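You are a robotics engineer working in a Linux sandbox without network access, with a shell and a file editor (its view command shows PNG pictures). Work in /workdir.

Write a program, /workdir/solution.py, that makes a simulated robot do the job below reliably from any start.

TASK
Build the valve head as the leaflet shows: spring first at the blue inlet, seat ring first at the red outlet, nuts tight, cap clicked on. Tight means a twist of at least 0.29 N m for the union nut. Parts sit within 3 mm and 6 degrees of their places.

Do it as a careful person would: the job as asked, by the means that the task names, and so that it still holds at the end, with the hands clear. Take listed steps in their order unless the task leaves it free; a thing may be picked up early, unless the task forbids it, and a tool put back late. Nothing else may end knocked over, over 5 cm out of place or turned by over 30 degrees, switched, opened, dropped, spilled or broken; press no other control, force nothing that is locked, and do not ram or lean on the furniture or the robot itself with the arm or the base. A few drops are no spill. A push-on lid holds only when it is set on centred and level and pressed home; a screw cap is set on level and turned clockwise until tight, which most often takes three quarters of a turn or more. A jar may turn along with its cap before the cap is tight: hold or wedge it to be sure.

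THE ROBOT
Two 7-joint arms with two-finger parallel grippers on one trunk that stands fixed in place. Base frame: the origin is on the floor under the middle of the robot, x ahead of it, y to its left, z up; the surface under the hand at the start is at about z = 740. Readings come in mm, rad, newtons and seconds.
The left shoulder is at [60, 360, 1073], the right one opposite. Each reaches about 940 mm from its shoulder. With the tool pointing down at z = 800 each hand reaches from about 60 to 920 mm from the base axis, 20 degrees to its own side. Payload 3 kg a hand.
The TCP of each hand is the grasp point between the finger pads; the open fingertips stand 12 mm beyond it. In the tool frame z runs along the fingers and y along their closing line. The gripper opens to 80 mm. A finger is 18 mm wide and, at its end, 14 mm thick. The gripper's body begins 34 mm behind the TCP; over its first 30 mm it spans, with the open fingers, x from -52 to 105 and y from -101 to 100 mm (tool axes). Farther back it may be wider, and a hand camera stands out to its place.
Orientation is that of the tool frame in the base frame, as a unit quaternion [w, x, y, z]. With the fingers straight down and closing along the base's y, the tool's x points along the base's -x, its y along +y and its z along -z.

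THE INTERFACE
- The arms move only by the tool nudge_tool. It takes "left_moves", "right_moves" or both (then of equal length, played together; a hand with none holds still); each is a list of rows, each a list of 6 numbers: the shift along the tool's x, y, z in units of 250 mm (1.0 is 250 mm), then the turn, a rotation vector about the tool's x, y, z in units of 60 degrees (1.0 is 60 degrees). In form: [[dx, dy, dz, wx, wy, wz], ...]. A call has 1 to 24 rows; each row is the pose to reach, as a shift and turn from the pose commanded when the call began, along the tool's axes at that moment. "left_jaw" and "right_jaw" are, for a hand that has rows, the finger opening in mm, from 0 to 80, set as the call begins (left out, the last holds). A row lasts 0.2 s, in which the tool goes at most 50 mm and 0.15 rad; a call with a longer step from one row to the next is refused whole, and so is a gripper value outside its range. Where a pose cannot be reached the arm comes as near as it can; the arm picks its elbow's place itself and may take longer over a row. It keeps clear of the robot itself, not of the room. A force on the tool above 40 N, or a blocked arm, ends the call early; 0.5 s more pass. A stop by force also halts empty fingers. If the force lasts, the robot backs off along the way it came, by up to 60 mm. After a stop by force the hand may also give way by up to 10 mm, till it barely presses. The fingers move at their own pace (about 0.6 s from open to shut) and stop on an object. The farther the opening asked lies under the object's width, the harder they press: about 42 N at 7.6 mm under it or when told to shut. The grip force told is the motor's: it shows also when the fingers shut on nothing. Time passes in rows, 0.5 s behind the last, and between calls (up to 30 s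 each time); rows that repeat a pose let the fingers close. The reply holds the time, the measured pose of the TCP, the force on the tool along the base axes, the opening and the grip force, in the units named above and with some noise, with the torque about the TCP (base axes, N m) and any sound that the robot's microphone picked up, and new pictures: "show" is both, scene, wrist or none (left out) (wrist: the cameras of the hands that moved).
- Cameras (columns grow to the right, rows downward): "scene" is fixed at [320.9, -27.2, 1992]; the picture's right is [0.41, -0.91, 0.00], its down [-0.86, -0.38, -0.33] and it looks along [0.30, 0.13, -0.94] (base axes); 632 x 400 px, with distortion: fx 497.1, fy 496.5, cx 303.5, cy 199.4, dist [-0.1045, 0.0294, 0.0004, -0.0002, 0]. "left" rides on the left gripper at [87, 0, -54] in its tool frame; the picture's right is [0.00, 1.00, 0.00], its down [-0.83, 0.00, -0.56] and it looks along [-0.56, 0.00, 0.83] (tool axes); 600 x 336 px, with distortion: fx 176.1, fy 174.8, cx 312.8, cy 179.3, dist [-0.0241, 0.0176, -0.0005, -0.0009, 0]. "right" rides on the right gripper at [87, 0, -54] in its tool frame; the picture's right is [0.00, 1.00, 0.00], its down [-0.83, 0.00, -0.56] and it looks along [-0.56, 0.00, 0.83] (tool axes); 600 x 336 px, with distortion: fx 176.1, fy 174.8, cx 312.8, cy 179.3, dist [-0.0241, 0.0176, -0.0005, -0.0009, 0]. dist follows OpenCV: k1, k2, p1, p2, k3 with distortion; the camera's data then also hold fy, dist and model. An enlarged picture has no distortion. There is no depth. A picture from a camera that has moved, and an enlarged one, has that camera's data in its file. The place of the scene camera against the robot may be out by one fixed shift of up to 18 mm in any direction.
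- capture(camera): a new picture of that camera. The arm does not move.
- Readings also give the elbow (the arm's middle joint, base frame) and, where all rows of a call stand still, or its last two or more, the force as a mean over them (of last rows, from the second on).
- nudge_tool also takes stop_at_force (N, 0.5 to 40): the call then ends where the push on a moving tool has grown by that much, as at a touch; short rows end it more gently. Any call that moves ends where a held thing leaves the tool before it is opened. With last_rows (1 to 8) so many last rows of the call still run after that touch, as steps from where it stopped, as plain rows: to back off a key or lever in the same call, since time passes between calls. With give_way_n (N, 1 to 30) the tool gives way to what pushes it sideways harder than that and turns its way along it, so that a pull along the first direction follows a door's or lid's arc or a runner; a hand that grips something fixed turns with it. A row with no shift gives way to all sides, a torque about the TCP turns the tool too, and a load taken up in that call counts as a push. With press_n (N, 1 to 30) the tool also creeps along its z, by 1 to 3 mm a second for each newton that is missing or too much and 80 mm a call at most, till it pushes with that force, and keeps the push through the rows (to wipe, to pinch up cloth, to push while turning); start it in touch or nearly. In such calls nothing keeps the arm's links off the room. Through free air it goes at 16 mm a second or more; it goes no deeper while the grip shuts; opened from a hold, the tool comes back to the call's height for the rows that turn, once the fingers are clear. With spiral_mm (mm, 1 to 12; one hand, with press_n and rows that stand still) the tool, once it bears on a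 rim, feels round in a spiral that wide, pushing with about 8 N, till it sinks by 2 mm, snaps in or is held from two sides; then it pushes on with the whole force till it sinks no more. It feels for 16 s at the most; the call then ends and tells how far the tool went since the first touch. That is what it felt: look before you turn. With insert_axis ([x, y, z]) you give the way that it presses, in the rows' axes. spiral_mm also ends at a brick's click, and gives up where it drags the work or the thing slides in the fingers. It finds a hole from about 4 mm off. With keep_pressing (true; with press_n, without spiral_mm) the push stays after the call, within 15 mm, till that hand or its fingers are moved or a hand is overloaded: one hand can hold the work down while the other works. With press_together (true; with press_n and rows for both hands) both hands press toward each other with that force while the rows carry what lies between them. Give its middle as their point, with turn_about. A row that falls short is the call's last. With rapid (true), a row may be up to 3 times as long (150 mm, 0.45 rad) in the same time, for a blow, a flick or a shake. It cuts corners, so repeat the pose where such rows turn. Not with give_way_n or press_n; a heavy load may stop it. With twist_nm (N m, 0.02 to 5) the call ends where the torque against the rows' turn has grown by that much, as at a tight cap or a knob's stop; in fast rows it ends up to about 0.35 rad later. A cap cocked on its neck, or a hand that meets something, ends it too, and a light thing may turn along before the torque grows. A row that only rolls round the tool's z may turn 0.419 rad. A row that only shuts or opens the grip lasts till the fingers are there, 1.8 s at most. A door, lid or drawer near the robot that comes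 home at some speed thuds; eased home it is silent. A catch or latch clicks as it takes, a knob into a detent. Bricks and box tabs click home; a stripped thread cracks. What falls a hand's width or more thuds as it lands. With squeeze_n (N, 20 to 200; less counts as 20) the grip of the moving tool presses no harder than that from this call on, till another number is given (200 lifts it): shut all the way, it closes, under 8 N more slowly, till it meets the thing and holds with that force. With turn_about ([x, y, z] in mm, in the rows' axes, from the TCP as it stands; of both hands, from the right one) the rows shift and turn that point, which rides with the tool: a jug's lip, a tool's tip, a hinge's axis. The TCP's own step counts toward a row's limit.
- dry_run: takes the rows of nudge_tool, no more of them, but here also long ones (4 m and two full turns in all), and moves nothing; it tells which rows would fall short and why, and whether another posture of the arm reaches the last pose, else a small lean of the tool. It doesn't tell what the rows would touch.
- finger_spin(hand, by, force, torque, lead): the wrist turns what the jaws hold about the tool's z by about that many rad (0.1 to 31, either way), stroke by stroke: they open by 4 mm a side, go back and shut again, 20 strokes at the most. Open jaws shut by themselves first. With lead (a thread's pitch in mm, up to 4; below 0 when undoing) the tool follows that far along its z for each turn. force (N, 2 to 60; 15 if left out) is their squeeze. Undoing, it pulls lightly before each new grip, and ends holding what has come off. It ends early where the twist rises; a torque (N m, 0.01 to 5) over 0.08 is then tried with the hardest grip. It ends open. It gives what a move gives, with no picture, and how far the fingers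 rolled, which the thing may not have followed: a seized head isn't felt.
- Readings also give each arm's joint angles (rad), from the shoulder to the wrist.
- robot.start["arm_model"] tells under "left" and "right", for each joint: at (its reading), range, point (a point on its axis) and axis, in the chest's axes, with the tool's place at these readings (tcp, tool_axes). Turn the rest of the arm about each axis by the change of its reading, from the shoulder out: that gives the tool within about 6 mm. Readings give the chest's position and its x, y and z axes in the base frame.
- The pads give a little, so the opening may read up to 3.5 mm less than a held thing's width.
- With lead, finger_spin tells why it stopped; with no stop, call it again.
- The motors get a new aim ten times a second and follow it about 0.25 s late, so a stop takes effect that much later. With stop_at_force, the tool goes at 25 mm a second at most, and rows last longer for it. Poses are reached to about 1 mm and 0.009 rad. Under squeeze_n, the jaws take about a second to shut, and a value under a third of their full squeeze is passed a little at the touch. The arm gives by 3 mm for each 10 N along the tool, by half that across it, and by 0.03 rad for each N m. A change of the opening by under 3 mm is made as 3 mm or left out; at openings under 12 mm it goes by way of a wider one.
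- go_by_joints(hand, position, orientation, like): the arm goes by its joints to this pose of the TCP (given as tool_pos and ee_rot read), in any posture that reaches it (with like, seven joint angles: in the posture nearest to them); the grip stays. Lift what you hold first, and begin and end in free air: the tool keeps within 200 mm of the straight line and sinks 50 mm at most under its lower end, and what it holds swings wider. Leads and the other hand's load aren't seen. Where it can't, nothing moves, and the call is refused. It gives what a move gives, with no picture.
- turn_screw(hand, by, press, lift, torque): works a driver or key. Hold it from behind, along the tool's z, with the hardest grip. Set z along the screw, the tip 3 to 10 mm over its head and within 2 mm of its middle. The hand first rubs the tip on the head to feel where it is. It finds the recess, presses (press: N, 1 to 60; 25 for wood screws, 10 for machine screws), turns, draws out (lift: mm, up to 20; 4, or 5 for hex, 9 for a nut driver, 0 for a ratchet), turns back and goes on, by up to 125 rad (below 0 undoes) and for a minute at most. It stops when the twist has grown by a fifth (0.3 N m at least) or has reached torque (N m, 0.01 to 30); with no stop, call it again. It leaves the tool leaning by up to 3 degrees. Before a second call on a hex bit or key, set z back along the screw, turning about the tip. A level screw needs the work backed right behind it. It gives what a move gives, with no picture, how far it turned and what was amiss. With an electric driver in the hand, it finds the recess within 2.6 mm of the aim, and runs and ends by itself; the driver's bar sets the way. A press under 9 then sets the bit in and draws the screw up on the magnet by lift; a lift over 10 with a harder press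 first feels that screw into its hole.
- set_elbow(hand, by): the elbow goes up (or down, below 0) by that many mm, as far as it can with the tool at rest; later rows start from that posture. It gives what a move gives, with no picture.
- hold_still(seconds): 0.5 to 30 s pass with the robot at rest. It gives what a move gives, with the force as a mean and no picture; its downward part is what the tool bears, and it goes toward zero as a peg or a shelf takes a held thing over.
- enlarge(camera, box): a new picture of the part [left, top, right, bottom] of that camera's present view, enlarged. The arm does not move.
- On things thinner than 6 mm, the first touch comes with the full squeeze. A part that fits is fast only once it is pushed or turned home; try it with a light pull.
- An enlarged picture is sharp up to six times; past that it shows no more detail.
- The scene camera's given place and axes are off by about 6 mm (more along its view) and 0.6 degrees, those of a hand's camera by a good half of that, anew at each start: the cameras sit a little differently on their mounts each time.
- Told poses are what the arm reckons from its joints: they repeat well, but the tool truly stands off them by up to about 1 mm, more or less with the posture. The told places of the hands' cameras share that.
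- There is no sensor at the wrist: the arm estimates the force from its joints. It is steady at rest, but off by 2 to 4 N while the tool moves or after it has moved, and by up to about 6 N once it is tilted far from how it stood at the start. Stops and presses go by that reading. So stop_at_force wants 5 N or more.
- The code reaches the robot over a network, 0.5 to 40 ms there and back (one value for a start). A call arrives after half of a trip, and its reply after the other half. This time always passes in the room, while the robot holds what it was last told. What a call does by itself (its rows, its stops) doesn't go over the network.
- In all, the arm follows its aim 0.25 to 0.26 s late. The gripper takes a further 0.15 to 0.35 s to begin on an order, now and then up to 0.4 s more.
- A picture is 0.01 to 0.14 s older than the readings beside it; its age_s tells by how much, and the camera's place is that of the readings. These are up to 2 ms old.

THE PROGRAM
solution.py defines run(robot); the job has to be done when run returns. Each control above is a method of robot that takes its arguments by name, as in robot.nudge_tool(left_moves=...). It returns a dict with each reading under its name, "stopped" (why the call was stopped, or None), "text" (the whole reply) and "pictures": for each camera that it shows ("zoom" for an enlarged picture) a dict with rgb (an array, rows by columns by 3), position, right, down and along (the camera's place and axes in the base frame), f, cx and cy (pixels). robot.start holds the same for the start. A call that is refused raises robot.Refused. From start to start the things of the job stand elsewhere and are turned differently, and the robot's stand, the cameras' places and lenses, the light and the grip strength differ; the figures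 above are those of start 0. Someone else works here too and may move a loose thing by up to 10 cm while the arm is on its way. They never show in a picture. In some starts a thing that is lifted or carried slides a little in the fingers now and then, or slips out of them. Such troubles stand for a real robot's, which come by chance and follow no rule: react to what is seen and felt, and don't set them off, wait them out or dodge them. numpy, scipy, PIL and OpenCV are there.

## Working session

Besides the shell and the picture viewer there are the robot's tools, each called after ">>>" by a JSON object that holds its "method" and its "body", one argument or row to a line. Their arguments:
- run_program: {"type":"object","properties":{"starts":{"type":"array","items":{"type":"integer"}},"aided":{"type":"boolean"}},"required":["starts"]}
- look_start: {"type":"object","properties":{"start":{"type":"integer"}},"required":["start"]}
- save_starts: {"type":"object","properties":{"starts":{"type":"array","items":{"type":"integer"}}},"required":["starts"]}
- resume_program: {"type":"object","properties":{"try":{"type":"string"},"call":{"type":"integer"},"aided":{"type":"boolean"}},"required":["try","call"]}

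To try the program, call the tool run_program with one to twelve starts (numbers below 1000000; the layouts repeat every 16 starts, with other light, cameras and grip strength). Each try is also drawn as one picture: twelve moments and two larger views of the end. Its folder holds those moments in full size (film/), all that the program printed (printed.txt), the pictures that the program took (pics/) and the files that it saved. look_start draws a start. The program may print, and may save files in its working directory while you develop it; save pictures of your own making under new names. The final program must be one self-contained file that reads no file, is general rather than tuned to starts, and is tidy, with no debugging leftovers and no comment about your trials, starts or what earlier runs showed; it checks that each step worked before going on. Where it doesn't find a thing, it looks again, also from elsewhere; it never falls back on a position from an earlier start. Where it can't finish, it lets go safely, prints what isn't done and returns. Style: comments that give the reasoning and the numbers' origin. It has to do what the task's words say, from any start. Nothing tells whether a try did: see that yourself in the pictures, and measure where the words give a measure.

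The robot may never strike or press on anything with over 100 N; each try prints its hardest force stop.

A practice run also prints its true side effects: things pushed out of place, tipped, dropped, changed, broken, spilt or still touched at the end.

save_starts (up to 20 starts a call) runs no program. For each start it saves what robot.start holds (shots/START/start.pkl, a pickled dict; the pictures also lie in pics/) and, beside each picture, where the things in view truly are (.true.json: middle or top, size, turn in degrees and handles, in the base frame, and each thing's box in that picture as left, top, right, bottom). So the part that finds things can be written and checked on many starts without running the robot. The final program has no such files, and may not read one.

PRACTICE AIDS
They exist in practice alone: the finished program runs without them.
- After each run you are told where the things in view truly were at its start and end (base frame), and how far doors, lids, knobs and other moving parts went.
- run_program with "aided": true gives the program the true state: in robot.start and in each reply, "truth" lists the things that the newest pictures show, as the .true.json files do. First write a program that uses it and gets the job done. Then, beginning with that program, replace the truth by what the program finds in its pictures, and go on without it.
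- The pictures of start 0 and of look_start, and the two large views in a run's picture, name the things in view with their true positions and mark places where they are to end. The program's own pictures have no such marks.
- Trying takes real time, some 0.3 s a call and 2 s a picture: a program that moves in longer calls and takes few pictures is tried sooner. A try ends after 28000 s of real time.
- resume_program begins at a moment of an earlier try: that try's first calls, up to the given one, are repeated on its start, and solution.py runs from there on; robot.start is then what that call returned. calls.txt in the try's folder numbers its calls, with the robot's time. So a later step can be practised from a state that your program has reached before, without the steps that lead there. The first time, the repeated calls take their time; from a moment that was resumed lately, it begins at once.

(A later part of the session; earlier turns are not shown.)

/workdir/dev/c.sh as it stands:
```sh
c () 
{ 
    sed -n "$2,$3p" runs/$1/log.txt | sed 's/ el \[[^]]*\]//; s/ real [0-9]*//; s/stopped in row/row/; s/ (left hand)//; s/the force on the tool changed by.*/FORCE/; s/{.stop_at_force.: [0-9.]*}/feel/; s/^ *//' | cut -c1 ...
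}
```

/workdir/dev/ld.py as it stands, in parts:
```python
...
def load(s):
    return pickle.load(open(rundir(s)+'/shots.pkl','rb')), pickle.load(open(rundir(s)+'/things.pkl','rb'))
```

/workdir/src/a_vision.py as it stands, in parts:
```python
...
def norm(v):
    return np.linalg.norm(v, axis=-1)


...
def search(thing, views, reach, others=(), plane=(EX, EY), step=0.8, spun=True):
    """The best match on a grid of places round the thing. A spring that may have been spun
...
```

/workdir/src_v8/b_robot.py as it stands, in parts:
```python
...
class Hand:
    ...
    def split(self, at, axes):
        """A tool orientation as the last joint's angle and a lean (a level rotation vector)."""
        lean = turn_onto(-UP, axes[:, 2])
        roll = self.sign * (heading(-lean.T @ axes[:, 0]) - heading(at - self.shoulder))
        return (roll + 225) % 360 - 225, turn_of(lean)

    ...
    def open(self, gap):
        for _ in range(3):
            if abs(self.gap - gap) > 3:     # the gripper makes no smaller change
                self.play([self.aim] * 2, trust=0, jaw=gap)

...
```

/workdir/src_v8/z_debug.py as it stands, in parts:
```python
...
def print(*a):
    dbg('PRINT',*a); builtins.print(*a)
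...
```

```bash
cd /workdir; . dev/c.sh; c 057_start1613 947 1100 | grep -v "^mv\|^> plan\|^> locate" | cut -c1-150; echo; c 057_start1613 1261 1455 | grep -v "^mv\|^> plan\|^> locate" | cut -c1-170
```

```text
> fit ['union nut blue'] call 661
> pick ['union nut'] call 661
grip left [613.3, 452.0, 763.1] yaw 70 pitch 10 lack 0.0
> examine [] call 670
fit#150 [examine] union nut at [614.6, 454.4, 749.3] tilt 0.0 score 0.64 col 1.00 | err [-0.4, 0.4, 0.3] tilt 0
grip left [613.8, 452.4, 763.1] yaw 70 pitch 10 lack 0.0
> close_on [] call 674
fit#151 [close_on] union nut at [614.0, 453.9, 749.3] tilt 0.1 score 0.79 col 1.00 | err [-1.0, -0.1, 0.3] tilt 0
load [1.28, 0.59, 13.69] gap 53.8
> set_down [] call 676
fit#152 [check_load] union nut at [613.9, 453.1, 764.3] tilt 0.3 score 0.75 col 1.00 | err [-1.1, 0.1, 0.3] tilt 0
load [1.31, 0.42, 13.74] False
> pick ['union nut'] call 687
grip left [613.7, 449.6, 763.1] yaw 80 pitch 10 lack 0.0
> examine [] call 690
fit#153 [examine] union nut at [614.1, 452.3, 749.3] tilt 0.0 score 0.65 col 1.00 | err [-0.9, 0.3, 0.3] tilt 0
grip left [613.8, 450.2, 763.1] yaw 80 pitch 10 lack 0.0
> close_on [] call 694
fit#154 [close_on] union nut at [613.4, 452.2, 749.3] tilt 0.1 score 0.79 col 1.00 | err [-0.6, 0.2, 0.3] tilt 0
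load [0.99, 0.28, 14.35] gap 53.6
> set_down [] call 696
fit#155 [check_load] union nut at [613.3, 451.8, 763.7] tilt 0.2 score 0.72 col 1.00 | err [-0.7, 0.8, -0.3] tilt 0
load [1.25, 0.59, 14.68] False
> pick ['union nut'] call 708
grip left [614.0, 448.0, 763.1] yaw 80 pitch 10 lack 0.0
> examine [] call 711
fit#156 [examine] union nut at [614.5, 450.3, 749.3] tilt 0.0 score 0.60 col 1.00 | err [-0.5, 0.3, 0.3] tilt 0
grip left [614.1, 448.3, 763.1] yaw 80 pitch 10 lack 0.0
> close_on [] call 715
fit#157 [close_on] union nut at [614.3, 449.8, 749.3] tilt 0.2 score 0.77 col 1.00 | err [-0.7, -0.2, 0.3] tilt 0
load [0.69, 0.41, 13.9] gap 53.8
> set_down [] call 717
fit#158 [check_load] union nut at [614.4, 450.1, 764.2] tilt 0.4 score 0.75 col 1.00 | err [-0.6, 0.1, 0.2] tilt 0
load [0.59, 0.42, 13.77] False
> pick ['union nut'] call 728
grip left [614.9, 447.8, 763.3] yaw 70 pitch 0 lack 0.0
> examine [] call 731
fit#159 [examine] union nut at [613.5, 448.1, 749.3] tilt 0.0 score 0.63 col 1.00 | err [-0.5, 1.1, 0.3] tilt 0
grip left [612.8, 446.2, 763.1] yaw 70 pitch 10 lack 0.0
fit#160 [pick] union nut at [613.4, 447.7, 749.3] tilt 0.0 score 0.60 col 1.00 | err [-0.6, 0.7, 0.3] tilt 0
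> close_on [] call 738
fit#161 [close_on] union nut at [613.1, 447.4, 749.3] tilt 0.2 score 0.78 col 1.00 | err [-0.9, 0.4, 0.3] tilt 0
load [0.71, 0.48, 14.51] gap 53.1
> set_down [] call 740
fit#162 [check_load] union nut at [612.7, 448.0, 763.6] tilt 0.3 score 0.72 col 1.00 | err [-0.3, 0.0, 0.6] tilt 0
load [0.7, 0.41, 14.5] False
> pick ['union nut'] call 752
grip left [612.1, 445.9, 763.3] yaw 70 pitch 0 lack 0.0
> examine [] call 755
fit#163 [examine] union nut at [612.6, 446.4, 749.3] tilt 0.0 score 0.62 col 1.00 | err [-0.4, 0.4, 0.3] tilt 0
grip left [612.6, 446.4, 763.3] yaw 70 pitch 0 lack 0.0
> close_on [] call 759
fit#164 [close_on] union nut at [611.9, 446.6, 749.3] tilt 0.1 score 0.75 col 1.00 | err [-1.1, 0.6, 0.3] tilt 0
load [-0.33, 0.83, 14.1] gap 53.8
> insert ['union nut', 'blue'] call 761

> fit ['cap red'] call 916
> pick ['cap'] call 916
grip left [486.4, 233.9, 758.3] yaw -90 pitch 0 lack 0.0
> examine [] call 920
fit#172 [examine] cap at [481.2, 224.7, 750.3] tilt 0.0 score 0.70 col 1.00 | err [0.2, -0.3, 0.3] tilt 180
grip left [481.2, 224.7, 756.5] yaw -100 pitch 25 lack 0.0
LEAN 25 roll -82 True joints [-2.0, 19.0, 16.0, 143.0, 51.0, 26.0, -135.0]
fit#173 [pick] cap at [481.5, 226.5, 750.3] tilt 180.0 score 0.61 col 0.43 | err [0.5, 1.5, 0.3] tilt 180
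> close_on [] call 927
fit#174 [close_on] cap at [482.0, 226.4, 750.3] tilt 179.9 score 0.43 col 1.00 | err [0.0, 1.4, 0.3] tilt 180
load [2.69, 0.19, 5.47] gap 18.5
> set_down [] call 929
LEAN 25 roll -82 True joints [12.0, 23.0, 3.0, 141.0, 61.0, 28.0, -142.0]
fit#175 [check_load] cap at [482.0, 227.0, 764.4] tilt 173.9 score 0.57 col 1.00 | err [0.0, 2.0, -0.6] tilt 180
load [3.22, 0.14, 6.23] False
TILTED ('nozzle cap', (470.0, 205.0, 795.0)) 155
LEAN 52 roll -102 True joints [98.0, 51.0, -57.0, 143.0, -22.0, 23.0, -52.0]
> pick ['cap'] call 943
grip left [482.8, 226.0, 756.5] yaw -120 pitch 25 lack 0.0
LEAN 25 roll -102 True joints [2.0, 17.0, 10.0, 140.0, 37.0, 36.0, -140.0]
> examine [] call 946
TILTED ('nozzle cap', (480.0, 218.0, 750.0)) 90
fit#176 [examine] cap at [479.3, 218.2, 749.3] tilt 90.2 score 0.88 col 1.00 | err [-0.7, 0.2, -0.7] tilt 90
fit#177 [examine] cap at [479.3, 218.2, 749.3] tilt 90.2 score 0.89 col 1.00 | err [-0.7, 0.2, -0.7] tilt 90
grip left [479.3, 218.2, 756.2] yaw -120 pitch 20 lack 0.0
fit#178 [pick] cap at [479.7, 217.9, 749.3] tilt 90.2 score 0.93 col 1.00 | err [-0.3, -0.1, -0.7] tilt 90
> close_on [] call 957
TILTED ('nozzle cap', (480.0, 218.0, 751.0)) 90
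fit#179 [close_on] cap at [478.0, 212.5, 749.3] tilt 90.2 score 0.38 col 1.00 | err [-2.0, -5.5, -1.7] tilt 90
load [-2.83, 1.28, 8.53] gap 18.3
> set_down [] call 959
TILTED ('nozzle cap', (480.0, 218.0, 765.0)) 90
fit#180 [check_load] cap at [476.8, 213.7, 762.7] tilt 81.1 score 0.54 col 1.00 | err [-3.2, -4.3, -2.3] tilt 90
load [-2.12, -0.58, 9.55] False
TILTED ('nozzle cap', (468.0, 197.0, 796.0)) 70
LEAN 52 roll -100 True joints [97.0, 48.0, -56.0, 142.0, -26.0, 26.0, -49.0]
> pick ['cap'] call 971
grip left [479.4, 216.6, 758.3] yaw -90 pitch 0 lack 0.0
> examine [] call 977
fit#181 [examine] cap at [477.9, 213.2, 750.3] tilt 0.0 score 0.83 col 0.20 | err [-0.1, 0.2, 0.3] tilt 0
> doubt [] call 978
> hunt ['cap'] call 978
try [477.8, 213.5, 750.9] tilt 0.4 score 0.77 col [1.0, 1.0, 1.0]
try [477.8, 213.5, 750.9] tilt 0.3 score 0.77 col [1.0, 1.0, 1.0]
try [477.8, 213.5, 750.9] tilt 0.4 score 0.77 col [1.0, 1.0, 1.0]
try [477.8, 213.5, 750.9] tilt 0.4 score 0.77 col [1.0, 1.0, 1.0]
try [477.8, 213.5, 750.9] tilt 0.4 score 0.77 col [1.0, 1.0, 1.0]
try [477.8, 213.5, 750.9] tilt 0.4 score 0.77 col [1.0, 1.0, 1.0]
try [477.8, 213.5, 750.9] tilt 0.5 score 0.77 col [1.0, 1.0, 1.0]
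try [477.8, 213.5, 750.9] tilt 0.4 score 0.77 col [1.0, 1.0, 1.0]
try [477.8, 213.5, 749.1] tilt 179.8 score 0.59 col [1.0, 1.0, 1.0]
try [477.8, 213.5, 749.1] tilt 179.8 score 0.59 col [1.0, 1.0, 1.0]
try [477.8, 213.5, 750.9] tilt 0.4 score 0.77 col [1.0, 1.0, 1.0]
try [477.8, 213.5, 750.9] tilt 0.4 score 0.77 col [1.0, 1.0, 1.0]
try [477.8, 213.5, 750.9] tilt 0.4 score 0.77 col [1.0, 1.0, 1.0]
try [477.8, 213.5, 750.9] tilt 0.4 score 0.77 col [1.0, 1.0, 1.0]
try [477.8, 213.5, 750.9] tilt 0.4 score 0.77 col [1.0, 1.0, 1.0]
try [477.8, 213.5, 751.0] tilt 0.4 score 0.77 col [1.0, 1.0, 1.0]
identify cpu 2.1
hunt [479.0, 217.0, 750.0] 24 -> ([477.8, 213.5, 750.3], 0, 0.0) truth [([478.0, 213.0, 750.0], 0)]
PRINT Trying again: the cap is not where and as it was thought to be.
> pick ['cap'] call 992
grip left [477.8, 213.5, 758.3] yaw -50 pitch 0 lack 0.0
> examine [] call 994
fit#182 [examine] cap at [478.1, 213.6, 750.3] tilt 0.0 score 0.93 col 1.00 | err [0.1, 0.6, 0.3] tilt 0
grip left [478.1, 213.6, 758.3] yaw -50 pitch 0 lack 0.0
> close_on [] call 998
fit#183 [close_on] cap at [478.3, 214.1, 750.3] tilt 0.1 score 0.85 col 1.00 | err [0.3, 1.1, 0.3] tilt 0
load [0.8, 0.61, 7.9] gap 18.5
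> insert ['cap', 'red'] call 1000
fit#184 [check_load] cap at [649.7, 0.1, 890.3] tilt 2.1 score 0.55 col 0.25 | err [0.7, 1.1, 1.3] tilt 0
load [0.8, 0.48, 7.9] True
fit#185 [align] union nut at [649.6, -0.6, 807.3] tilt 0.0 score 0.86 col 1.00 | err [-0.4, 0.4, 0.3] tilt 0
fit#186 [align] nozzle at [649.7, -0.7, 831.3] tilt 0.3 score 0.85 col 0.00 | err [-0.3, 0.3, 0.3] tilt 0
fit#187 [check_load] cap at [649.1, -0.7, 870.5] tilt 1.6 score 0.59 col 0.25 | err [0.1, 1.3, 0.5] tilt 0
load [0.8, 0.24, 7.9] True
PRINT Trying again: the cap did not go into the red port.
> insert ['cap', 'red'] call 1013
fit#188 [check_load] cap at [649.3, -0.2, 889.1] tilt 1.3 score 0.55 col 0.25 | err [0.3, 0.8, 1.1] tilt 0
load [0.8, 0.19, 7.9] True
fit#189 [align] union nut at [649.5, -0.3, 807.3] tilt 0.0 score 0.86 col 1.00 | err [-0.5, 0.7, 0.3] tilt 0
fit#190 [align] nozzle at [649.6, -0.5, 831.3] tilt 0.2 score 0.86 col 0.00 | err [-0.4, 0.5, 0.3] tilt 0
fit#191 [check_load] cap at [649.8, 0.7, 871.0] tilt 2.3 score 0.57 col 0.25 | err [-0.2, 1.7, 1.0] tilt 1
load [0.8, 0.07, 7.9] True
> confirm ['cap red'] call 1023
> inspect ['cap red'] call 1023
fit#192 [inspect] cap at [649.4, -0.4, 853.6] tilt 0.3 score 0.69 col 1.00 | err [0.4, 0.6, -0.4] tilt 0
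> click [] call 1026
> confirm ['cap red'] call 1031
> inspect ['cap red'] call 1031
fit#193 [inspect] cap at [649.8, -0.4, 852.7] tilt 0.1 score 0.75 col 1.00 | err [-0.2, 0.6, -0.3] tilt 0
PRINT The valve head is built.
```

```bash
cd /workdir; . dev/c.sh; grep -n "PRINT\|^> fit\|^> hunt\|^> set_down\|^> shove\|FLIP\|  hunt" runs/057_start1612/log.txt | cut -c1-150; echo; for d in runs/05[4-7]_*; do awk -v d=$d '/^> fit/{if(n>2)print d,s,n; s=$0; n=0} /^> set_down/{n++} END{if(n>2)print d,s,n}' $d/log.txt | cut -c1-90; done
```

```text
117:> set_down [] call 88 real 70
163:PRINT  M: the cap slipped out of the fingers
204:> hunt ['cap'] call 177 real 145
231:  hunt [640.0, -172.0, 740.0] 28 -> None truth [([711.0, -37.0, 756.0], 90)]
232:> hunt ['cap'] call 189 real 157
233:  hunt [1028.0, -188.0, 740.0] 28 -> None truth [([711.0, -37.0, 756.0], 90)]
234:> hunt ['cap'] call 189 real 157
259:  hunt [612.0, -17.0, 773.0] 58 -> None truth [([711.0, -37.0, 756.0], 90)]
260:> hunt ['cap'] call 199 real 180
286:  hunt [617.0, -109.0, 773.0] 58 -> None truth [([711.0, -37.0, 756.0], 90)]
287:> hunt ['cap'] call 210 real 207
312:  hunt [688.0, -54.0, 1020.0] 50 -> ([711.1, -37.4, 755.9], 91, 0.6) truth [([711.0, -37.0, 756.0], 90)]
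314:> shove [] call 220 real 230
322:PRINT  M: there was no room to take the cap
360:> hunt ['cap'] call 271 real 270
386:  hunt [660.0, -12.0, 740.0] 28 -> ([652.2, -18.8, 749.6], 90, 0.67) truth [([652.0, -19.0, 749.0], 89)]
388:> shove [] call 282 real 286
395:PRINT  M: there was no room to take the cap
438:> hunt ['cap'] call 337 real 335
465:  hunt [638.0, 50.0, 740.0] 28 -> ([638.4, 51.3, 749.7], 90, 0.66) truth [([639.0, 51.0, 749.0], 90)]
485:> set_down [] call 361 real 358
501:  FLIP [90]
528:> set_down [] call 389 real 385
547:  FLIP [0]
576:> set_down [] call 423 real 420
592:  FLIP [180]
593:PRINT flipped to [180]
594:> fit ['spring blue'] call 436 real 435
637:> fit ['seat ring red'] call 459 real 453
680:> fit ['ball blue'] call 482 real 473
719:> fit ['ball red'] call 505 real 491
762:> fit ['seat ring blue'] call 532 real 513
805:> fit ['spring red'] call 557 real 533
864:> fit ['gasket blue'] call 593 real 561
917:> fit ['gasket red'] call 627 real 589
978:> fit ['hose tail blue'] call 666 real 619
1018:> fit ['nozzle red'] call 691 real 646
1039:PRINT Trying again: the nozzle slipped out of the fingers.
1078:> hunt ['nozzle'] call 746 real 685
1104:  hunt [644.0, 72.0, 740.0] 28 -> ([646.6, 71.5, 751.6], 104, 0.55) truth [([646.0, 72.0, 752.0], 104)]
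1106:> shove [] call 757 real 698
1113:PRINT Trying again: there was no room to take the nozzle.
1155:> hunt ['nozzle'] call 811 real 734
1180:  hunt [594.0, 126.0, 740.0] 28 -> ([595.4, 129.3, 751.5], 104, 0.56) truth [([595.0, 129.0, 752.0], 104)]
1202:> set_down [] call 834 real 756
1219:PRINT Trying again: the nozzle met something above the mat.
1220:> set_down [] call 844 real 770
1282:> fit ['union nut red'] call 887 real 816
1488:> fit ['union nut blue'] call 1074 real 1107
1689:> fit ['cap red'] call 1256 real 1388
1713:> set_down [] call 1269 real 1399
1758:> set_down [] call 1299 real 1424
1823:PRINT The valve head is built.

runs/054_start47 > fit ['nozzle red'] call 385 real 243 5
runs/056_start1608 > fit ['cap red'] call 771 real 678 3
runs/057_start1612  4
runs/057_start1613 > fit ['union nut blue'] call 661 real 675 4awk: fatal: cannot open file `runs/055_start1600/log.txt' for reading: No such file or directory
awk: fatal: cannot open file `runs/055_start1601/log.txt' for reading: No such file or directory
awk: fatal: cannot open file `runs/055_start1602/log.txt' for reading: No such file or directory
awk: fatal: cannot open file `runs/055_start1603/log.txt' for reading: No such file or directory
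awk: fatal: cannot open file `runs/055_start1604/log.txt' for reading: No such file or directory
awk: fatal: cannot open file `runs/055_start1605/log.txt' for reading: No such file or directory
awk: fatal: cannot open file `runs/055_start1606/log.txt' for reading: No such file or directory
```

```bash
cd /workdir; . dev/c.sh; c 057_start1612 1181 1262 | grep -v "^> plan\|^> locate" | cut -c1-150; echo; n=$(grep -n "^> fit \['nozzle" runs/054_start47/log.txt | cut -d: -f1); c 054_start47 $n $((n+230)) | grep  "^grip\|set_down\|PRINT\|^> fit\|examine\] " | cut -c1-130
```

```text
grip left [592.3, 126.9, 756.6] yaw -142 pitch 25 lack 0.0
mv l t=1247.5 n=9  p=[593.3, 125.2, 833.4] gap 0.0/15.4 F [1.2, -0.3, -0.7] Tz -0.24 
mv l t=1249.5 n=7  p=[592.2, 126.6, 811.3] gap 0.0/15.8 F [1.1, -0.7, -0.1] Tz -0.06 
LEAN 25 roll -118 True joints [5.0, 36.0, 14.0, 109.0, 16.0, 52.0, -135.0]
mv l t=1250.8 n=2 {'left_jaw': 41.8} p=[592.2, 126.6, 811.4] gap 42.0/0.0 F [1.2, -0.7, 0.0] Tz -0.07 
> examine [] call 824
fit#135 [examine] nozzle at [595.1, 129.1, 751.4] tilt 103.2 score 0.66 col 0.68 | err [0.1, 0.1, -0.6] tilt 104
mv tuck t=1252.3 p=[592.2, 127.1, 811.8] q [24.0, 35.0, -6.0] like [27.0, 36.0, -9.0] 
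mv l t=1254.6 n=9  p=[588.0, 130.2, 817.5] gap 42.0/0.1 F [0.8, -0.1, -0.5] Tz -0.31 
mv l t=1256.1 n=5  p=[587.0, 130.9, 819.1] gap 42.0/0.1 F [1.2, -1.1, -1.2] Tz -0.26 
fit#136 [examine] nozzle at [595.3, 129.3, 751.5] tilt 103.0 score 0.64 col 0.75 | err [0.3, 0.3, -0.5] tilt 104
grip left [592.2, 126.9, 756.6] yaw -142 pitch 25 lack 0.0
mv l t=1259.6 n=11  p=[592.0, 126.7, 819.4] gap 42.0/0.1 F [1.0, 0.2, -1.1] Tz -0.32 
mv l t=1262.5 n=12 feel p=[592.5, 127.4, 766.5] gap 42.0/0.0 F [1.6, -0.7, -1.5] Tz -0.15 
mv l t=1264.3 n=6 feel p=[592.5, 127.0, 757.1] gap 42.0/0.1 F [1.6, -0.4, -1.5] Tz -0.14 
> close_on [] call 832
mv l t=1265.6 n=2 {'squeeze_n': 20, 'left_jaw': 0.0} p=[592.6, 126.9, 757.1] gap 17.1/22.5 F [1.9, -0.2, -1.5] Tz -0.07 
fit#137 [close_on] nozzle at [595.6, 129.2, 751.5] tilt 103.0 score 0.58 col 0.69 | err [0.6, 0.2, -0.5] tilt 104
load [5.81, 0.03, 3.47] gap 17.1
> set_down [] call 834
mv l t=1266.7 n=2  p=[592.2, 126.8, 779.9] gap 17.1/22.0 F [1.5, -0.6, -2.7] Tz -0.28 
mv l t=1268.0 n=4  p=[592.2, 126.7, 779.3] gap 17.1/22.4 F [1.4, -0.5, -2.9] Tz -0.28 
LEAN 25 roll -118 True joints [23.0, 39.0, -5.0, 106.0, 30.0, 53.0, -145.0]
TILTED ('filling nozzle', (595.0, 129.0, 774.0)) 104
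fit#138 [check_load] nozzle at [595.0, 129.2, 773.9] tilt 103.4 score 0.66 col 0.62 | err [0.0, 0.2, -0.1] tilt 104
load [5.69, -0.21, 3.29] False
mv l t=1270.8 n=9  p=[579.7, 103.2, 800.8] gap 17.1/21.8 F [0.6, 0.9, -1.3] Tz -0.15 
mv l t=1271.7 n=2  p=[579.2, 103.1, 800.9] gap 17.1/21.5 F [0.8, 0.9, -0.9] Tz -0.12 
TILTED ('filling nozzle', (582.0, 108.0, 797.0)) 79
mv l t=1274.2 n=9  p=[590.7, 122.0, 798.2] gap 17.1/21.4 F [1.0, 4.2, 7.7] Tz -0.08 
OFF 3.7 mm 2.6 deg joints [87.0, 59.0, -54.0, 116.0, -7.0, 36.0, -67.0]
mv l t=1275.1 n=2  p=[590.6, 121.8, 798.6] gap 17.1/22.5 F [1.8, 6.0, 9.5] Tz -0.06 
OFF 4.0 mm 2.5 deg joints [88.0, 59.0, -54.0, 116.0, -7.0, 37.0, -67.0]
LEAN 50 roll -94 True joints [88.0, 59.0, -54.0, 116.0, -7.0, 37.0, -67.0]
mv l t=1276.3 n=6 feel p=[590.6, 122.0, 793.9] gap 17.1/21.7 F [-0.5, 1.8, 2.5] Tz -0.5 ["row 4: FORCE
mv l t=1277.5 n=10 feel p=[591.1, 122.2, 791.6] gap 17.1/22.0 F [0.7, 1.4, -0.3] Tz -0.21 ["row 3: FORCE
PRINT Trying again: the nozzle met something above the mat.
> set_down [] call 844
mv l t=1278.7 n=2  p=[591.1, 121.5, 807.0] gap 17.1/21.8 F [0.8, -1.5, -0.5] Tz -0.14 
mv l t=1280.0 n=4  p=[591.0, 121.6, 806.9] gap 17.1/22.2 F [0.8, -1.0, -1.2] Tz -0.17 
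LEAN 49 roll -94 True joints [88.0, 57.0, -54.0, 117.0, -7.0, 35.0, -67.0]
TILTED ('filling nozzle', (594.0, 127.0, 808.0)) 30
fit#139 [check_load] nozzle at [593.6, 127.1, 809.0] tilt 30.0 score 0.65 col 0.55 | err [-0.4, 0.1, 1.0] tilt 30
load [5.6, -0.28, 3.15] False
mv l t=1282.7 n=9  p=[593.1, 128.2, 797.3] gap 17.1/22.1 F [1.4, -0.3, -1.8] Tz -0.16 
mv l t=1285.0 n=9  p=[594.7, 134.2, 786.5] gap 17.1/22.4 F [-0.2, -0.6, -2.4] Tz -0.28 
mv tuck t=1286.6 p=[595.0, 134.6, 787.0] q [64.0, 41.0, -36.0] like [57.0, 54.0, -25.0] 
mv tuck t=1288.0 p=[594.7, 134.4, 787.3] q [42.0, 34.0, -16.0] like [41.0, 41.0, -11.0] 
mv l t=1290.3 n=9  p=[597.4, 141.0, 774.7] gap 17.1/21.8 F [0.5, -0.5, -2.5] Tz -0.28 
mv l t=1292.6 n=9  p=[598.6, 146.3, 801.1] gap 17.1/21.8 F [0.9, -0.4, -2.1] Tz -0.26 
mv l t=1293.4 n=1  p=[598.6, 146.3, 801.0] gap 17.1/22.3 F [0.9, -0.3, -2.1] Tz -0.25 
TILTED ('filling nozzle', (597.0, 141.0, 798.0)) 79
mv l t=1295.8 n=9  p=[592.0, 127.8, 795.4] gap 17.1/21.9 F [0.9, 0.6, -1.2] Tz -0.31 
mv l t=1296.9 n=3  p=[592.1, 128.0, 795.1] gap 17.1/21.5 F [0.9, 0.2, -0.7] Tz -0.27 
LEAN 52 roll 94 True joints [-5.0, 41.0, 18.0, 110.0, 51.0, 55.0, 40.0]
mv l t=1298.5 n=5 feel p=[591.7, 127.5, 776.2] gap 17.1/21.6 F [1.3, -1.1, 0.0] Tz -0.15 
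mv l t=1299.8 n=4 feel p=[591.6, 127.4, 769.6] gap 17.1/22.5 F [3.1, -0.5, -0.1] Tz -0.4 
mv l t=1301.1 n=2 {'left_jaw': 26.1} p=[591.6, 127.4, 769.7] gap 26.2/0.1 F [3.1, -0.4, 0.8] Tz -0.41 
mv l t=1302.4 n=4  p=[591.8, 128.3, 783.7] gap 26.2/0.0 F [2.5, -0.1, 0.2] Tz -0.56 
> pick ['nozzle'] call 861
grip left [594.0, 133.1, 766.4] yaw 40 pitch 0 lack 0.0
mv l t=1306.2 n=3  p=[591.6, 128.0, 820.4] gap 26.2/0.0 F [2.6, -0.1, -0.1] Tz -0.38 
mv l t=1308.5 n=9  p=[594.1, 132.0, 822.1] gap 26.2/0.1 F [1.5, -0.7, -0.2] Tz -0.21 
mv l t=1310.2 n=6  p=[593.7, 133.0, 821.1] gap 26.2/0.0 F [0.7, -1.0, -0.5] Tz -0.17 
mv l t=1311.4 n=2 {'left_jaw': 40.2} p=[593.7, 132.9, 821.1] gap 40.2/0.2 F [1.2, -0.4, -0.3] Tz -0.29 
> examine [] call 865
fit#140 [examine] nozzle at [594.4, 135.0, 767.4] tilt 0.0 score 0.77 col 1.00 | err [0.4, 0.0, 0.4] tilt 0
grip left [594.4, 135.0, 766.4] yaw 40 pitch 0 lack 0.0
mv l t=1315.0 n=2  p=[594.2, 135.4, 821.2] gap 40.2/0.1 F [0.8, -0.2, -0.3] Tz -0.2 
mv l t=1317.5 n=10 feel p=[594.8, 135.2, 776.2] gap 40.2/0.1 F [1.2, -0.7, -1.3] Tz -0.13 
mv l t=1319.2 n=6 feel p=[594.8, 135.5, 766.5] gap 40.2/0.0 F [0.3, -0.6, -0.5] Tz -0.02 
> close_on [] call 869
mv l t=1320.6 n=2 {'squeeze_n': 20, 'left_jaw': 0.0} p=[594.8, 135.3, 766.7] gap 18.5/21.7 F [0.9, -0.9, -1.2] Tz -0.06 
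fit#141 [close_on] nozzle at [594.5, 135.6, 767.4] tilt 0.0 score 0.75 col 1.00 | err [0.5, 0.6, 0.4] tilt 0
load [0.07, 0.39, -0.7] gap 18.5
> insert ['nozzle', 'red'] call 871
mv l t=1322.1 n=4  p=[593.9, 134.9, 825.8] gap 18.5/22.7 F [1.0, -0.2, -2.1] Tz -0.35 

> fit ['nozzle red'] call 385
grip left [870.9, 502.4, 765.7] yaw 60 pitch 20 lack 0.0
fit#120 [examine] nozzle at [873.0, 506.9, 767.4] tilt 0.0 score 0.77 col 1.00 | err [-0.0, 0.9, 0.4] tilt 0
grip left [870.9, 503.3, 765.7] yaw 60 pitch 20 lack 0.0
> set_down [] call 399
grip left [779.5, 523.8, 765.7] yaw 80 pitch 20 lack 0.0
fit#123 [examine] nozzle at [780.6, 527.7, 767.4] tilt 0.0 score 0.76 col 1.00 | err [-0.4, 0.7, 0.4] tilt 0
grip left [779.9, 523.7, 765.7] yaw 80 pitch 20 lack 0.0
> set_down [] call 420
grip left [779.1, 524.4, 765.7] yaw 80 pitch 20 lack 0.0
fit#126 [examine] nozzle at [781.2, 527.5, 767.4] tilt 0.0 score 0.77 col 1.00 | err [0.2, 0.5, 0.4] tilt 0
grip left [780.5, 523.5, 765.7] yaw 80 pitch 20 lack 0.0
> set_down [] call 441
grip left [779.2, 524.1, 765.7] yaw 80 pitch 20 lack 0.0
fit#129 [examine] nozzle at [780.3, 528.0, 767.4] tilt 0.0 score 0.76 col 1.00 | err [-0.7, 1.0, 0.4] tilt 0
grip left [779.6, 524.0, 765.7] yaw 80 pitch 20 lack 0.0
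> set_down [] call 462
grip left [780.1, 523.9, 765.7] yaw 80 pitch 20 lack 0.0
fit#132 [examine] nozzle at [780.9, 527.4, 767.4] tilt 0.0 score 0.77 col 1.00 | err [-0.1, 0.4, 0.4] tilt 0
grip left [780.1, 523.4, 765.7] yaw 80 pitch 20 lack 0.0
> set_down [] call 483
grip left [657.6, 476.3, 766.4] yaw 60 pitch 0 lack 0.0
fit#135 [examine] nozzle at [657.2, 476.1, 767.4] tilt 0.0 score 0.72 col 1.00 | err [0.2, 1.1, 0.4] tilt 0
grip left [657.2, 476.1, 766.4] yaw 60 pitch 0 lack 0.0
> fit ['union nut red'] call 523
grip left [583.0, 443.0, 763.4] yaw -150 pitch 0 lack 0.0
fit#141 [examine] union nut at [584.0, 443.6, 749.4] tilt 0.0 score 0.65 col 1.00 | err [-0.0, 0.6, 0.4] tilt 0
grip left [584.0, 443.6, 763.4] yaw -150 pitch 0 lack 0.0
```

```bash
cd /workdir; sed -n 1209,1219p runs/057_start1612/log.txt | cut -c1-260; grep -h "LEAN" runs/05*/log.txt | python -c "
import sys,re,numpy as np
R=[(int(re.search(r'LEAN (\d+)',l)[1]),eval(re.search(r'joints (\[.*\])',l)[1])) for l in sys.stdin]
print(len(R)); 
for a,j in sorted(R,key=lambda r:-r[1][0])[:25]: print(a,j)
"; grep -h "OFF" runs/05*/log.txt | sort -k2 -n -r | head -20; python - <<'EOF'
import pickle
s=pickle.load(open('/workdir/shots/0/start.pkl','rb')) if __import__('os').path.exists('/workdir/shots/0/start.pkl') else None
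if s:
    for j in s['arm_model']['left']['joints'] if 'joints' in s['arm_model']['left'] else s['arm_model']['left']: print(j)
EOF
```

```text
    mv l t=1270.8 n=9  p=[579.7, 103.2, 800.8] gap 17.1/21.8 F [0.6, 0.9, -1.3] Tz -0.15 el [242.0, 207.0, 1297.0] 
    mv l t=1271.7 n=2  p=[579.2, 103.1, 800.9] gap 17.1/21.5 F [0.8, 0.9, -0.9] Tz -0.12 el [242.0, 207.0, 1297.0] 
  TILTED ('filling nozzle', (582.0, 108.0, 797.0)) 79
    mv l t=1274.2 n=9  p=[590.7, 122.0, 798.2] gap 17.1/21.4 F [1.0, 4.2, 7.7] Tz -0.08 el [140.0, 68.0, 1196.0] 
  OFF 3.7 mm 2.6 deg joints [87.0, 59.0, -54.0, 116.0, -7.0, 36.0, -67.0]
    mv l t=1275.1 n=2  p=[590.6, 121.8, 798.6] gap 17.1/22.5 F [1.8, 6.0, 9.5] Tz -0.06 el [139.0, 68.0, 1195.0] 
  OFF 4.0 mm 2.5 deg joints [88.0, 59.0, -54.0, 116.0, -7.0, 37.0, -67.0]
  LEAN 50 roll -94 True joints [88.0, 59.0, -54.0, 116.0, -7.0, 37.0, -67.0]
    mv l t=1276.3 n=6 {'stop_at_force': 7.0} p=[590.6, 122.0, 793.9] gap 17.1/21.7 F [-0.5, 1.8, 2.5] Tz -0.5 el [141.0, 69.0, 1196.0] ["stopped in row 4 (left hand): the force on the tool changed by as much as was asked; the commanded pose now lies on the row
    mv l t=1277.5 n=10 {'stop_at_force': 6} p=[591.1, 122.2, 791.6] gap 17.1/22.0 F [0.7, 1.4, -0.3] Tz -0.21 el [143.0, 69.0, 1196.0] ["stopped in row 3 (left hand): the force on the tool changed by as much as was asked; the commanded pose now lies on the row
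PRINT Trying again: the nozzle met something above the mat.
145
52 [113.0, 56.0, -59.0, 126.0, -15.0, 25.0, -69.0]
52 [103.0, 63.0, -58.0, 131.0, 2.0, 24.0, -74.0]
52 [102.0, 43.0, -49.0, 128.0, -46.0, 30.0, -47.0]
52 [101.0, 62.0, -57.0, 130.0, -3.0, 24.0, -71.0]
52 [98.0, 51.0, -57.0, 143.0, -22.0, 23.0, -52.0]
52 [97.0, 48.0, -56.0, 142.0, -26.0, 26.0, -49.0]
50 [88.0, 59.0, -54.0, 116.0, -7.0, 37.0, -67.0]
49 [88.0, 57.0, -54.0, 117.0, -7.0, 35.0, -67.0]
52 [83.0, 41.0, -46.0, 128.0, -45.0, 34.0, -45.0]
52 [82.0, 38.0, -29.0, 117.0, -49.0, 49.0, -43.0]
52 [67.0, 26.0, -34.0, 140.0, -62.0, 43.0, -29.0]
52 [61.0, 43.0, -25.0, 105.0, -24.0, 71.0, -38.0]
43 [61.0, 22.0, -32.0, 142.0, -61.0, 37.0, -33.0]
48 [59.0, 57.0, -41.0, 96.0, -31.0, 26.0, -76.0]
25 [52.0, 50.0, -32.0, 101.0, 40.0, 15.0, -2.0]
33 [50.0, 76.0, -45.0, 57.0, 19.0, 42.0, 47.0]
52 [49.0, 62.0, -27.0, 75.0, -16.0, 81.0, -45.0]
52 [47.0, 62.0, -25.0, 75.0, -17.0, 82.0, -44.0]
54 [47.0, 58.0, -8.0, 70.0, 6.0, 107.0, -2.0]
25 [46.0, 54.0, -20.0, 83.0, -12.0, 36.0, 75.0]
32 [45.0, 48.0, -8.0, 103.0, 11.0, -2.0, -180.0]
52 [45.0, 63.0, -24.0, 73.0, -12.0, 87.0, -39.0]
25 [44.0, 55.0, -28.0, 89.0, 31.0, 19.0, 4.0]
25 [44.0, 31.0, -1.0, 136.0, 6.0, -12.0, -3.0]
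48 [44.0, 71.0, -30.0, 58.0, -28.0, 42.0, -95.0]
  OFF 4.0 mm 2.5 deg joints [88.0, 59.0, -54.0, 116.0, -7.0, 37.0, -67.0]
  OFF 3.7 mm 2.6 deg joints [87.0, 59.0, -54.0, 116.0, -7.0, 36.0, -67.0]
at
range
point
axis
slides
tcp
tool_axes
```

```bash
cd /workdir; python - <<'EOF'
import re,glob,numpy as np
R=[]
for f in sorted(glob.glob('runs/0[45]*/log.txt')):
    for i,l in enumerate(open(f)):
        m=re.search(r"mv ([lr]) t=(\S+) .* F (\[[^]]*\]) Tz \S+ el (\[[^]]*\])",l)
        if m:
            e=np.array(eval(m[4])); F=np.array(eval(m[3])); s=1 if m[1]=='l' else -1
            if s*e[1]<130: R.append((s*e[1],e.tolist(),round(float(np.linalg.norm(F)),1),f.split('/')[1],i+1,m[1]))
print(len(R))
seen={}
for r in sorted(R):
    k=(r[3],r[4]//15)
    if k not in seen: seen[k]=1; print(r[1:]) if len(seen)<40 else 0
EOF
ls runs/057_start1612/film | head -30
```

```text
91
([66.0, 45.0, 1157.0], 2.6, '057_start1608', 1586, 'l')
([78.0, 47.0, 1163.0], 1.9, '057_start1608', 1544, 'l')
([78.0, 47.0, 1163.0], 2.1, '057_start1608', 1545, 'l')
([20.0, 50.0, 1168.0], 2.1, '057_start1612', 1771, 'l')
([58.0, 51.0, 1179.0], 0.8, '057_start1608', 1592, 'l')
([139.0, 68.0, 1195.0], 11.4, '057_start1612', 1214, 'l')
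([12.0, 69.0, 1213.0], 1.5, '057_start1612', 1767, 'l')
([141.0, 69.0, 1196.0], 3.1, '057_start1612', 1217, 'l')
([76.0, 71.0, 1225.0], 2.0, '057_start1612', 544, 'l')
([103.0, 71.0, 1218.0], 2.3, '057_start1613', 1300, 'l')
([106.0, 77.0, 1229.0], 3.0, '057_start1613', 1344, 'l')
([92.0, 84.0, 1245.0], 1.9, '057_start1613', 1307, 'l')
([99.0, 90.0, 1252.0], 1.8, '057_start1613', 1351, 'l')
([141.0, 90.0, 1238.0], 1.5, '057_start1612', 1729, 'l')
([161.0, 96.0, 1236.0], 3.7, '057_start1608', 175, 'l')
([168.0, 112.0, 1256.0], 0.7, '054_start43', 516, 'l')
([133.0, 117.0, 1279.0], 0.9, '057_start1612', 1724, 'l')
([254.0, 118.0, 1175.0], 1.7, '040_start26', 226, 'l')
([145.0, 123.0, 1281.0], 1.8, '057_start1608', 184, 'l')
([250.0, 123.0, 1194.0], 2.1, '040_start21', 383, 'l')
([255.0, 123.0, 1186.0], 0.6, '040_start26', 224, 'l')
([215.0, 125.0, 1238.0], 2.0, '054_start24', 506, 'l')
([218.0, 127.0, 1239.0], 2.4, '057_start1608', 867, 'l')
([238.0, 127.0, 1217.0], 0.6, '057_start1608', 131, 'l')
([208.0, 128.0, 1249.0], 1.7, '054_start59', 572, 'l')
00_0s.png
01_51s.png
02_107s.png
03_172s.png
04_274s.png
05_450s.png
06_692s.png
07_855s.png
08_1058s.png
09_1301s.png
10_1602s.png
11_1954s.png
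```

View /workdir/runs/057_start1612/film.png

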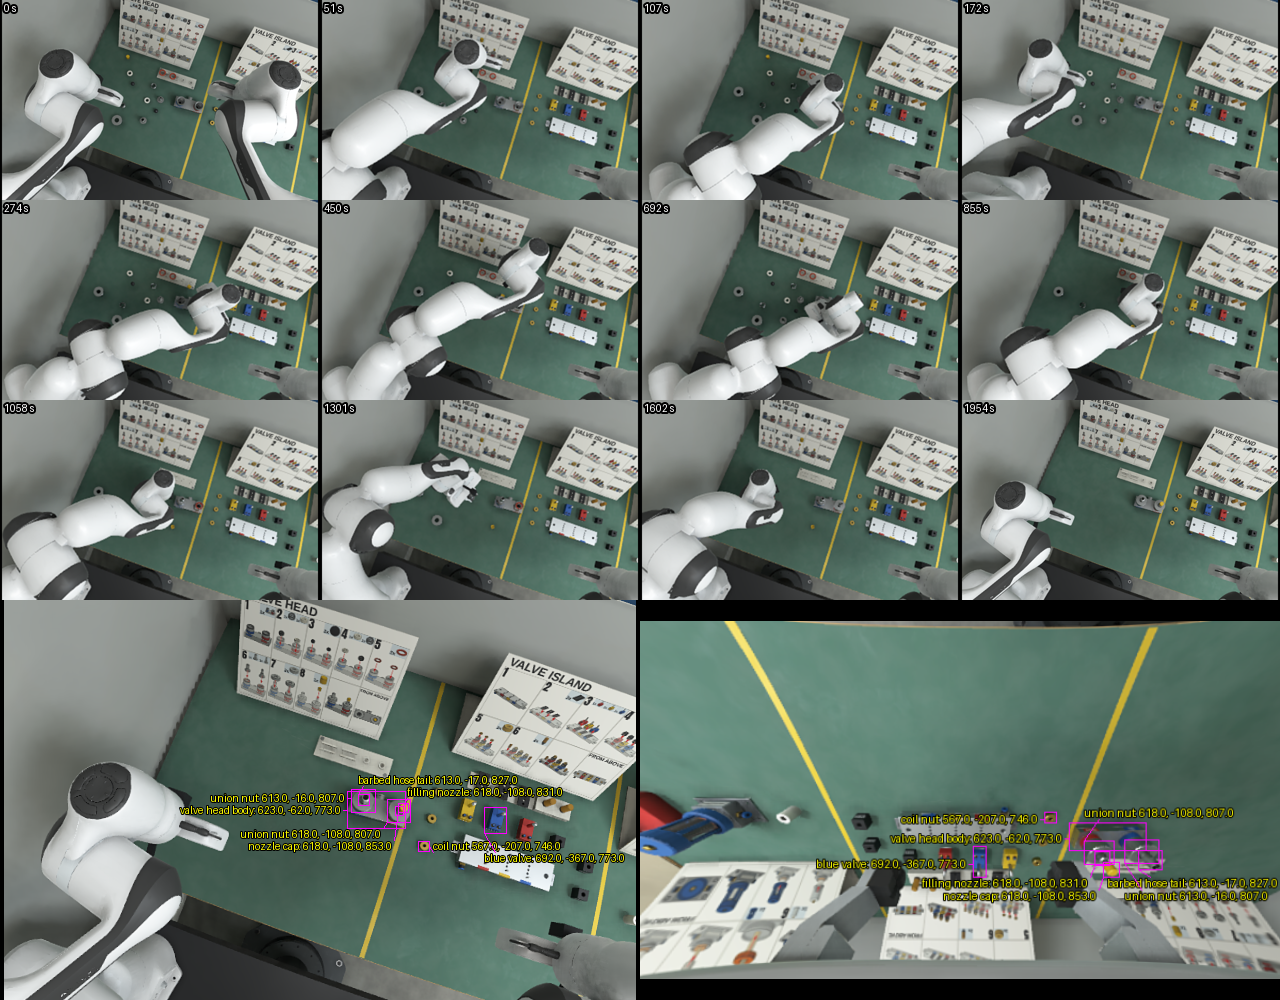

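```bash
cd /workdir; sed -n 1,58p src/b_robot.py; sed -n 226,244p src/c_bench.py; grep -n "TILTED" runs/057_start1612/log.txt | sed -n 1,60p | grep -v cap; grep -n "hose tail" runs/057_start1612/log.txt | tail -8 | cut -c1-170; grep -n "^[0-9]* " runs/057_start1612/calls.txt | sed -n 838,846p | cut -c1-200
```

```text
# ---------------------------------------------------------------- the hands

DOWN = np.diag([-1.0, 1.0, -1.0])       # fingers down, closing along y, camera toward the robot
TIP = 12.0                              # the fingertips stand this far beyond the TCP
CAMERA = np.array([87.0, 0.0, -54.0])


def posture(yaw, pitch=0.0):
    """The tool's axes, closing line level. A positive pitch lowers the camera's side."""
    return turn(UP * yaw) @ turn(-EY * pitch) @ DOWN


def slab(xs, ys, zs):
    """Points 5 mm apart over a box given as (from, to) along each axis."""
    return np.array(list(itertools.product(*(np.linspace(a, b, int((b - a) / 5) + 1) for a, b in (xs, ys, zs)))))


# What of the hand can meet something from above or from the side, in the tool frame: the
# gripper's bar, its box, the camera with its bracket, and the wrist.
HULL = np.vstack([slab((-22, 22), (-101, 101), (-34, -34)), slab((-33, 33), (-102, 102), (-60, -60)),
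                  slab((-53, -33), (-18, 18), (-45, -45)), slab((-53, -53), (-18, 18), (-90, -50)),
                  slab((66, 106), (-17, 17), (-38, -38)), slab((108, 108), (-17, 17), (-75, -40)),
                  slab((33, 66), (-10, 10), (-70, -70)), *(circle(r, z, 40)[0] for r, z in ((55, -120), (75, -200)))])
BOWL = np.vstack([circle(r, -np.sqrt(58 ** 2 - r ** 2), 24)[0] for r in (10, 25, 39, 50, 57)])    # under the wrist


def fingers(gap):
    """Points on the fingertips and, wider, on the fingers' backs."""
    one = np.vstack([slab((-9, 9), (0, 15), (TIP, TIP)), slab((-10, 10), (16, 26), (-15, -15))]) + EY * gap / 2
    return np.vstack([one, one * [1, -1, 1]])


class Mishap(Exception):
    """Something went amiss that another attempt may mend."""


class Failure(Exception):
    """The job can't be finished."""


class Rig:
    """The robot, its newest readings and the sounds it has heard."""

    def __init__(self, robot):
        self.robot, self.reading, self.heard = robot, robot.start, ""

    def call(self, name, **arguments):
        try:
            reply = getattr(self.robot, name)(**arguments)
        except self.robot.Refused as refusal:
            raise Mishap(f"the robot refused a call ({refusal})") from refusal
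        if "left_tool_pos" in reply:
            self.reading = reply
        self.heard += "".join(line for line in reply["text"].splitlines() if line.startswith("heard"))
        return reply

    def heights(self, margin, clutter=70, without=None, astray=0):
        """Height map with everything widened by the margin, and the loose parts by `astray` more.
        What isn't known is as tall as the tallest things on the bench, the ports and the valves next door."""
        heights = self.top + np.max([self.body(self.cells(0), 0), self.tall, clutter * self.clutter], axis=0)
        if not (without and without.shape is GASKET):      # its grip is fitted to the rack more finely
            heights = np.maximum(heights, self.ground(self.cells(0), 1))
        for thing in self.loose + self.fitted:
            if thing is not without:
                under = self.distance(thing.at) < thing.extent[0] + 1 + astray * (thing in self.loose)
                heights[under] = np.maximum(heights[under], thing.at[2] + thing.extent[1])
        return self.widen(heights, margin)

    def widen(self, heights, margin):
        size = 2 * round(margin / self.CELL) + 1
        return cv2.dilate(heights.astype(np.float32), cv2.getStructuringElement(cv2.MORPH_ELLIPSE, (size, size)))

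    def overlap(self, heights, points):
        """How far these points would have to rise to be clear."""
        return float((heights[self.cell(points)] - points[:, 2]).max())
1049:  TILTED ('filling nozzle', (646.0, 72.0, 752.0)) 104
1124:  TILTED ('filling nozzle', (595.0, 129.0, 752.0)) 104
1206:  TILTED ('filling nozzle', (595.0, 129.0, 774.0)) 104
1211:  TILTED ('filling nozzle', (582.0, 108.0, 797.0)) 79
1224:  TILTED ('filling nozzle', (594.0, 127.0, 808.0)) 30
1234:  TILTED ('filling nozzle', (597.0, 141.0, 798.0)) 79
988:  fit#127 [examine] hose tail at [462.1, 133.7, 762.9] tilt 0.0 score 0.68 col 1.00 | err [-0.9, -0.3, 0.9] tilt 0
996:  fit#128 [close_on] hose tail at [462.6, 134.0, 762.9] tilt 0.1 score 0.79 col 1.00 | err [0.6, 1.0, -0.1] tilt 0
998:> insert ['hose tail', 'blue'] call 676 real 633
1003:  fit#129 [check_load] hose tail at [612.3, -15.6, 870.7] tilt 0.6 score 0.67 col 0.97 | err [0.3, 0.4, 0.7] tilt 0
1008:  fit#131 [check_load] hose tail at [612.3, -15.9, 832.4] tilt 0.6 score 0.69 col 1.00 | err [0.3, 0.1, 0.4] tilt 0
1014:> confirm ['hose tail blue'] call 689 real 645
1015:> inspect ['hose tail blue'] call 689 real 645
1017:  fit#132 [inspect] hose tail at [612.2, -16.8, 827.3] tilt 0.5 score 0.77 col 1.00 | err [0.2, 0.2, 0.3] tilt 0
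838:838 1270.8 s nudge_tool
839:839 1271.7 s nudge_tool
840:840 1271.7 s enlarge
841:841 1274.2 s nudge_tool
842:842 1275.1 s nudge_tool
843:843 1276.3 s nudge_tool
844:844 1277.5 s nudge_tool
845:845 1278.7 s nudge_tool
846:846 1280.0 s nudge_tool
```

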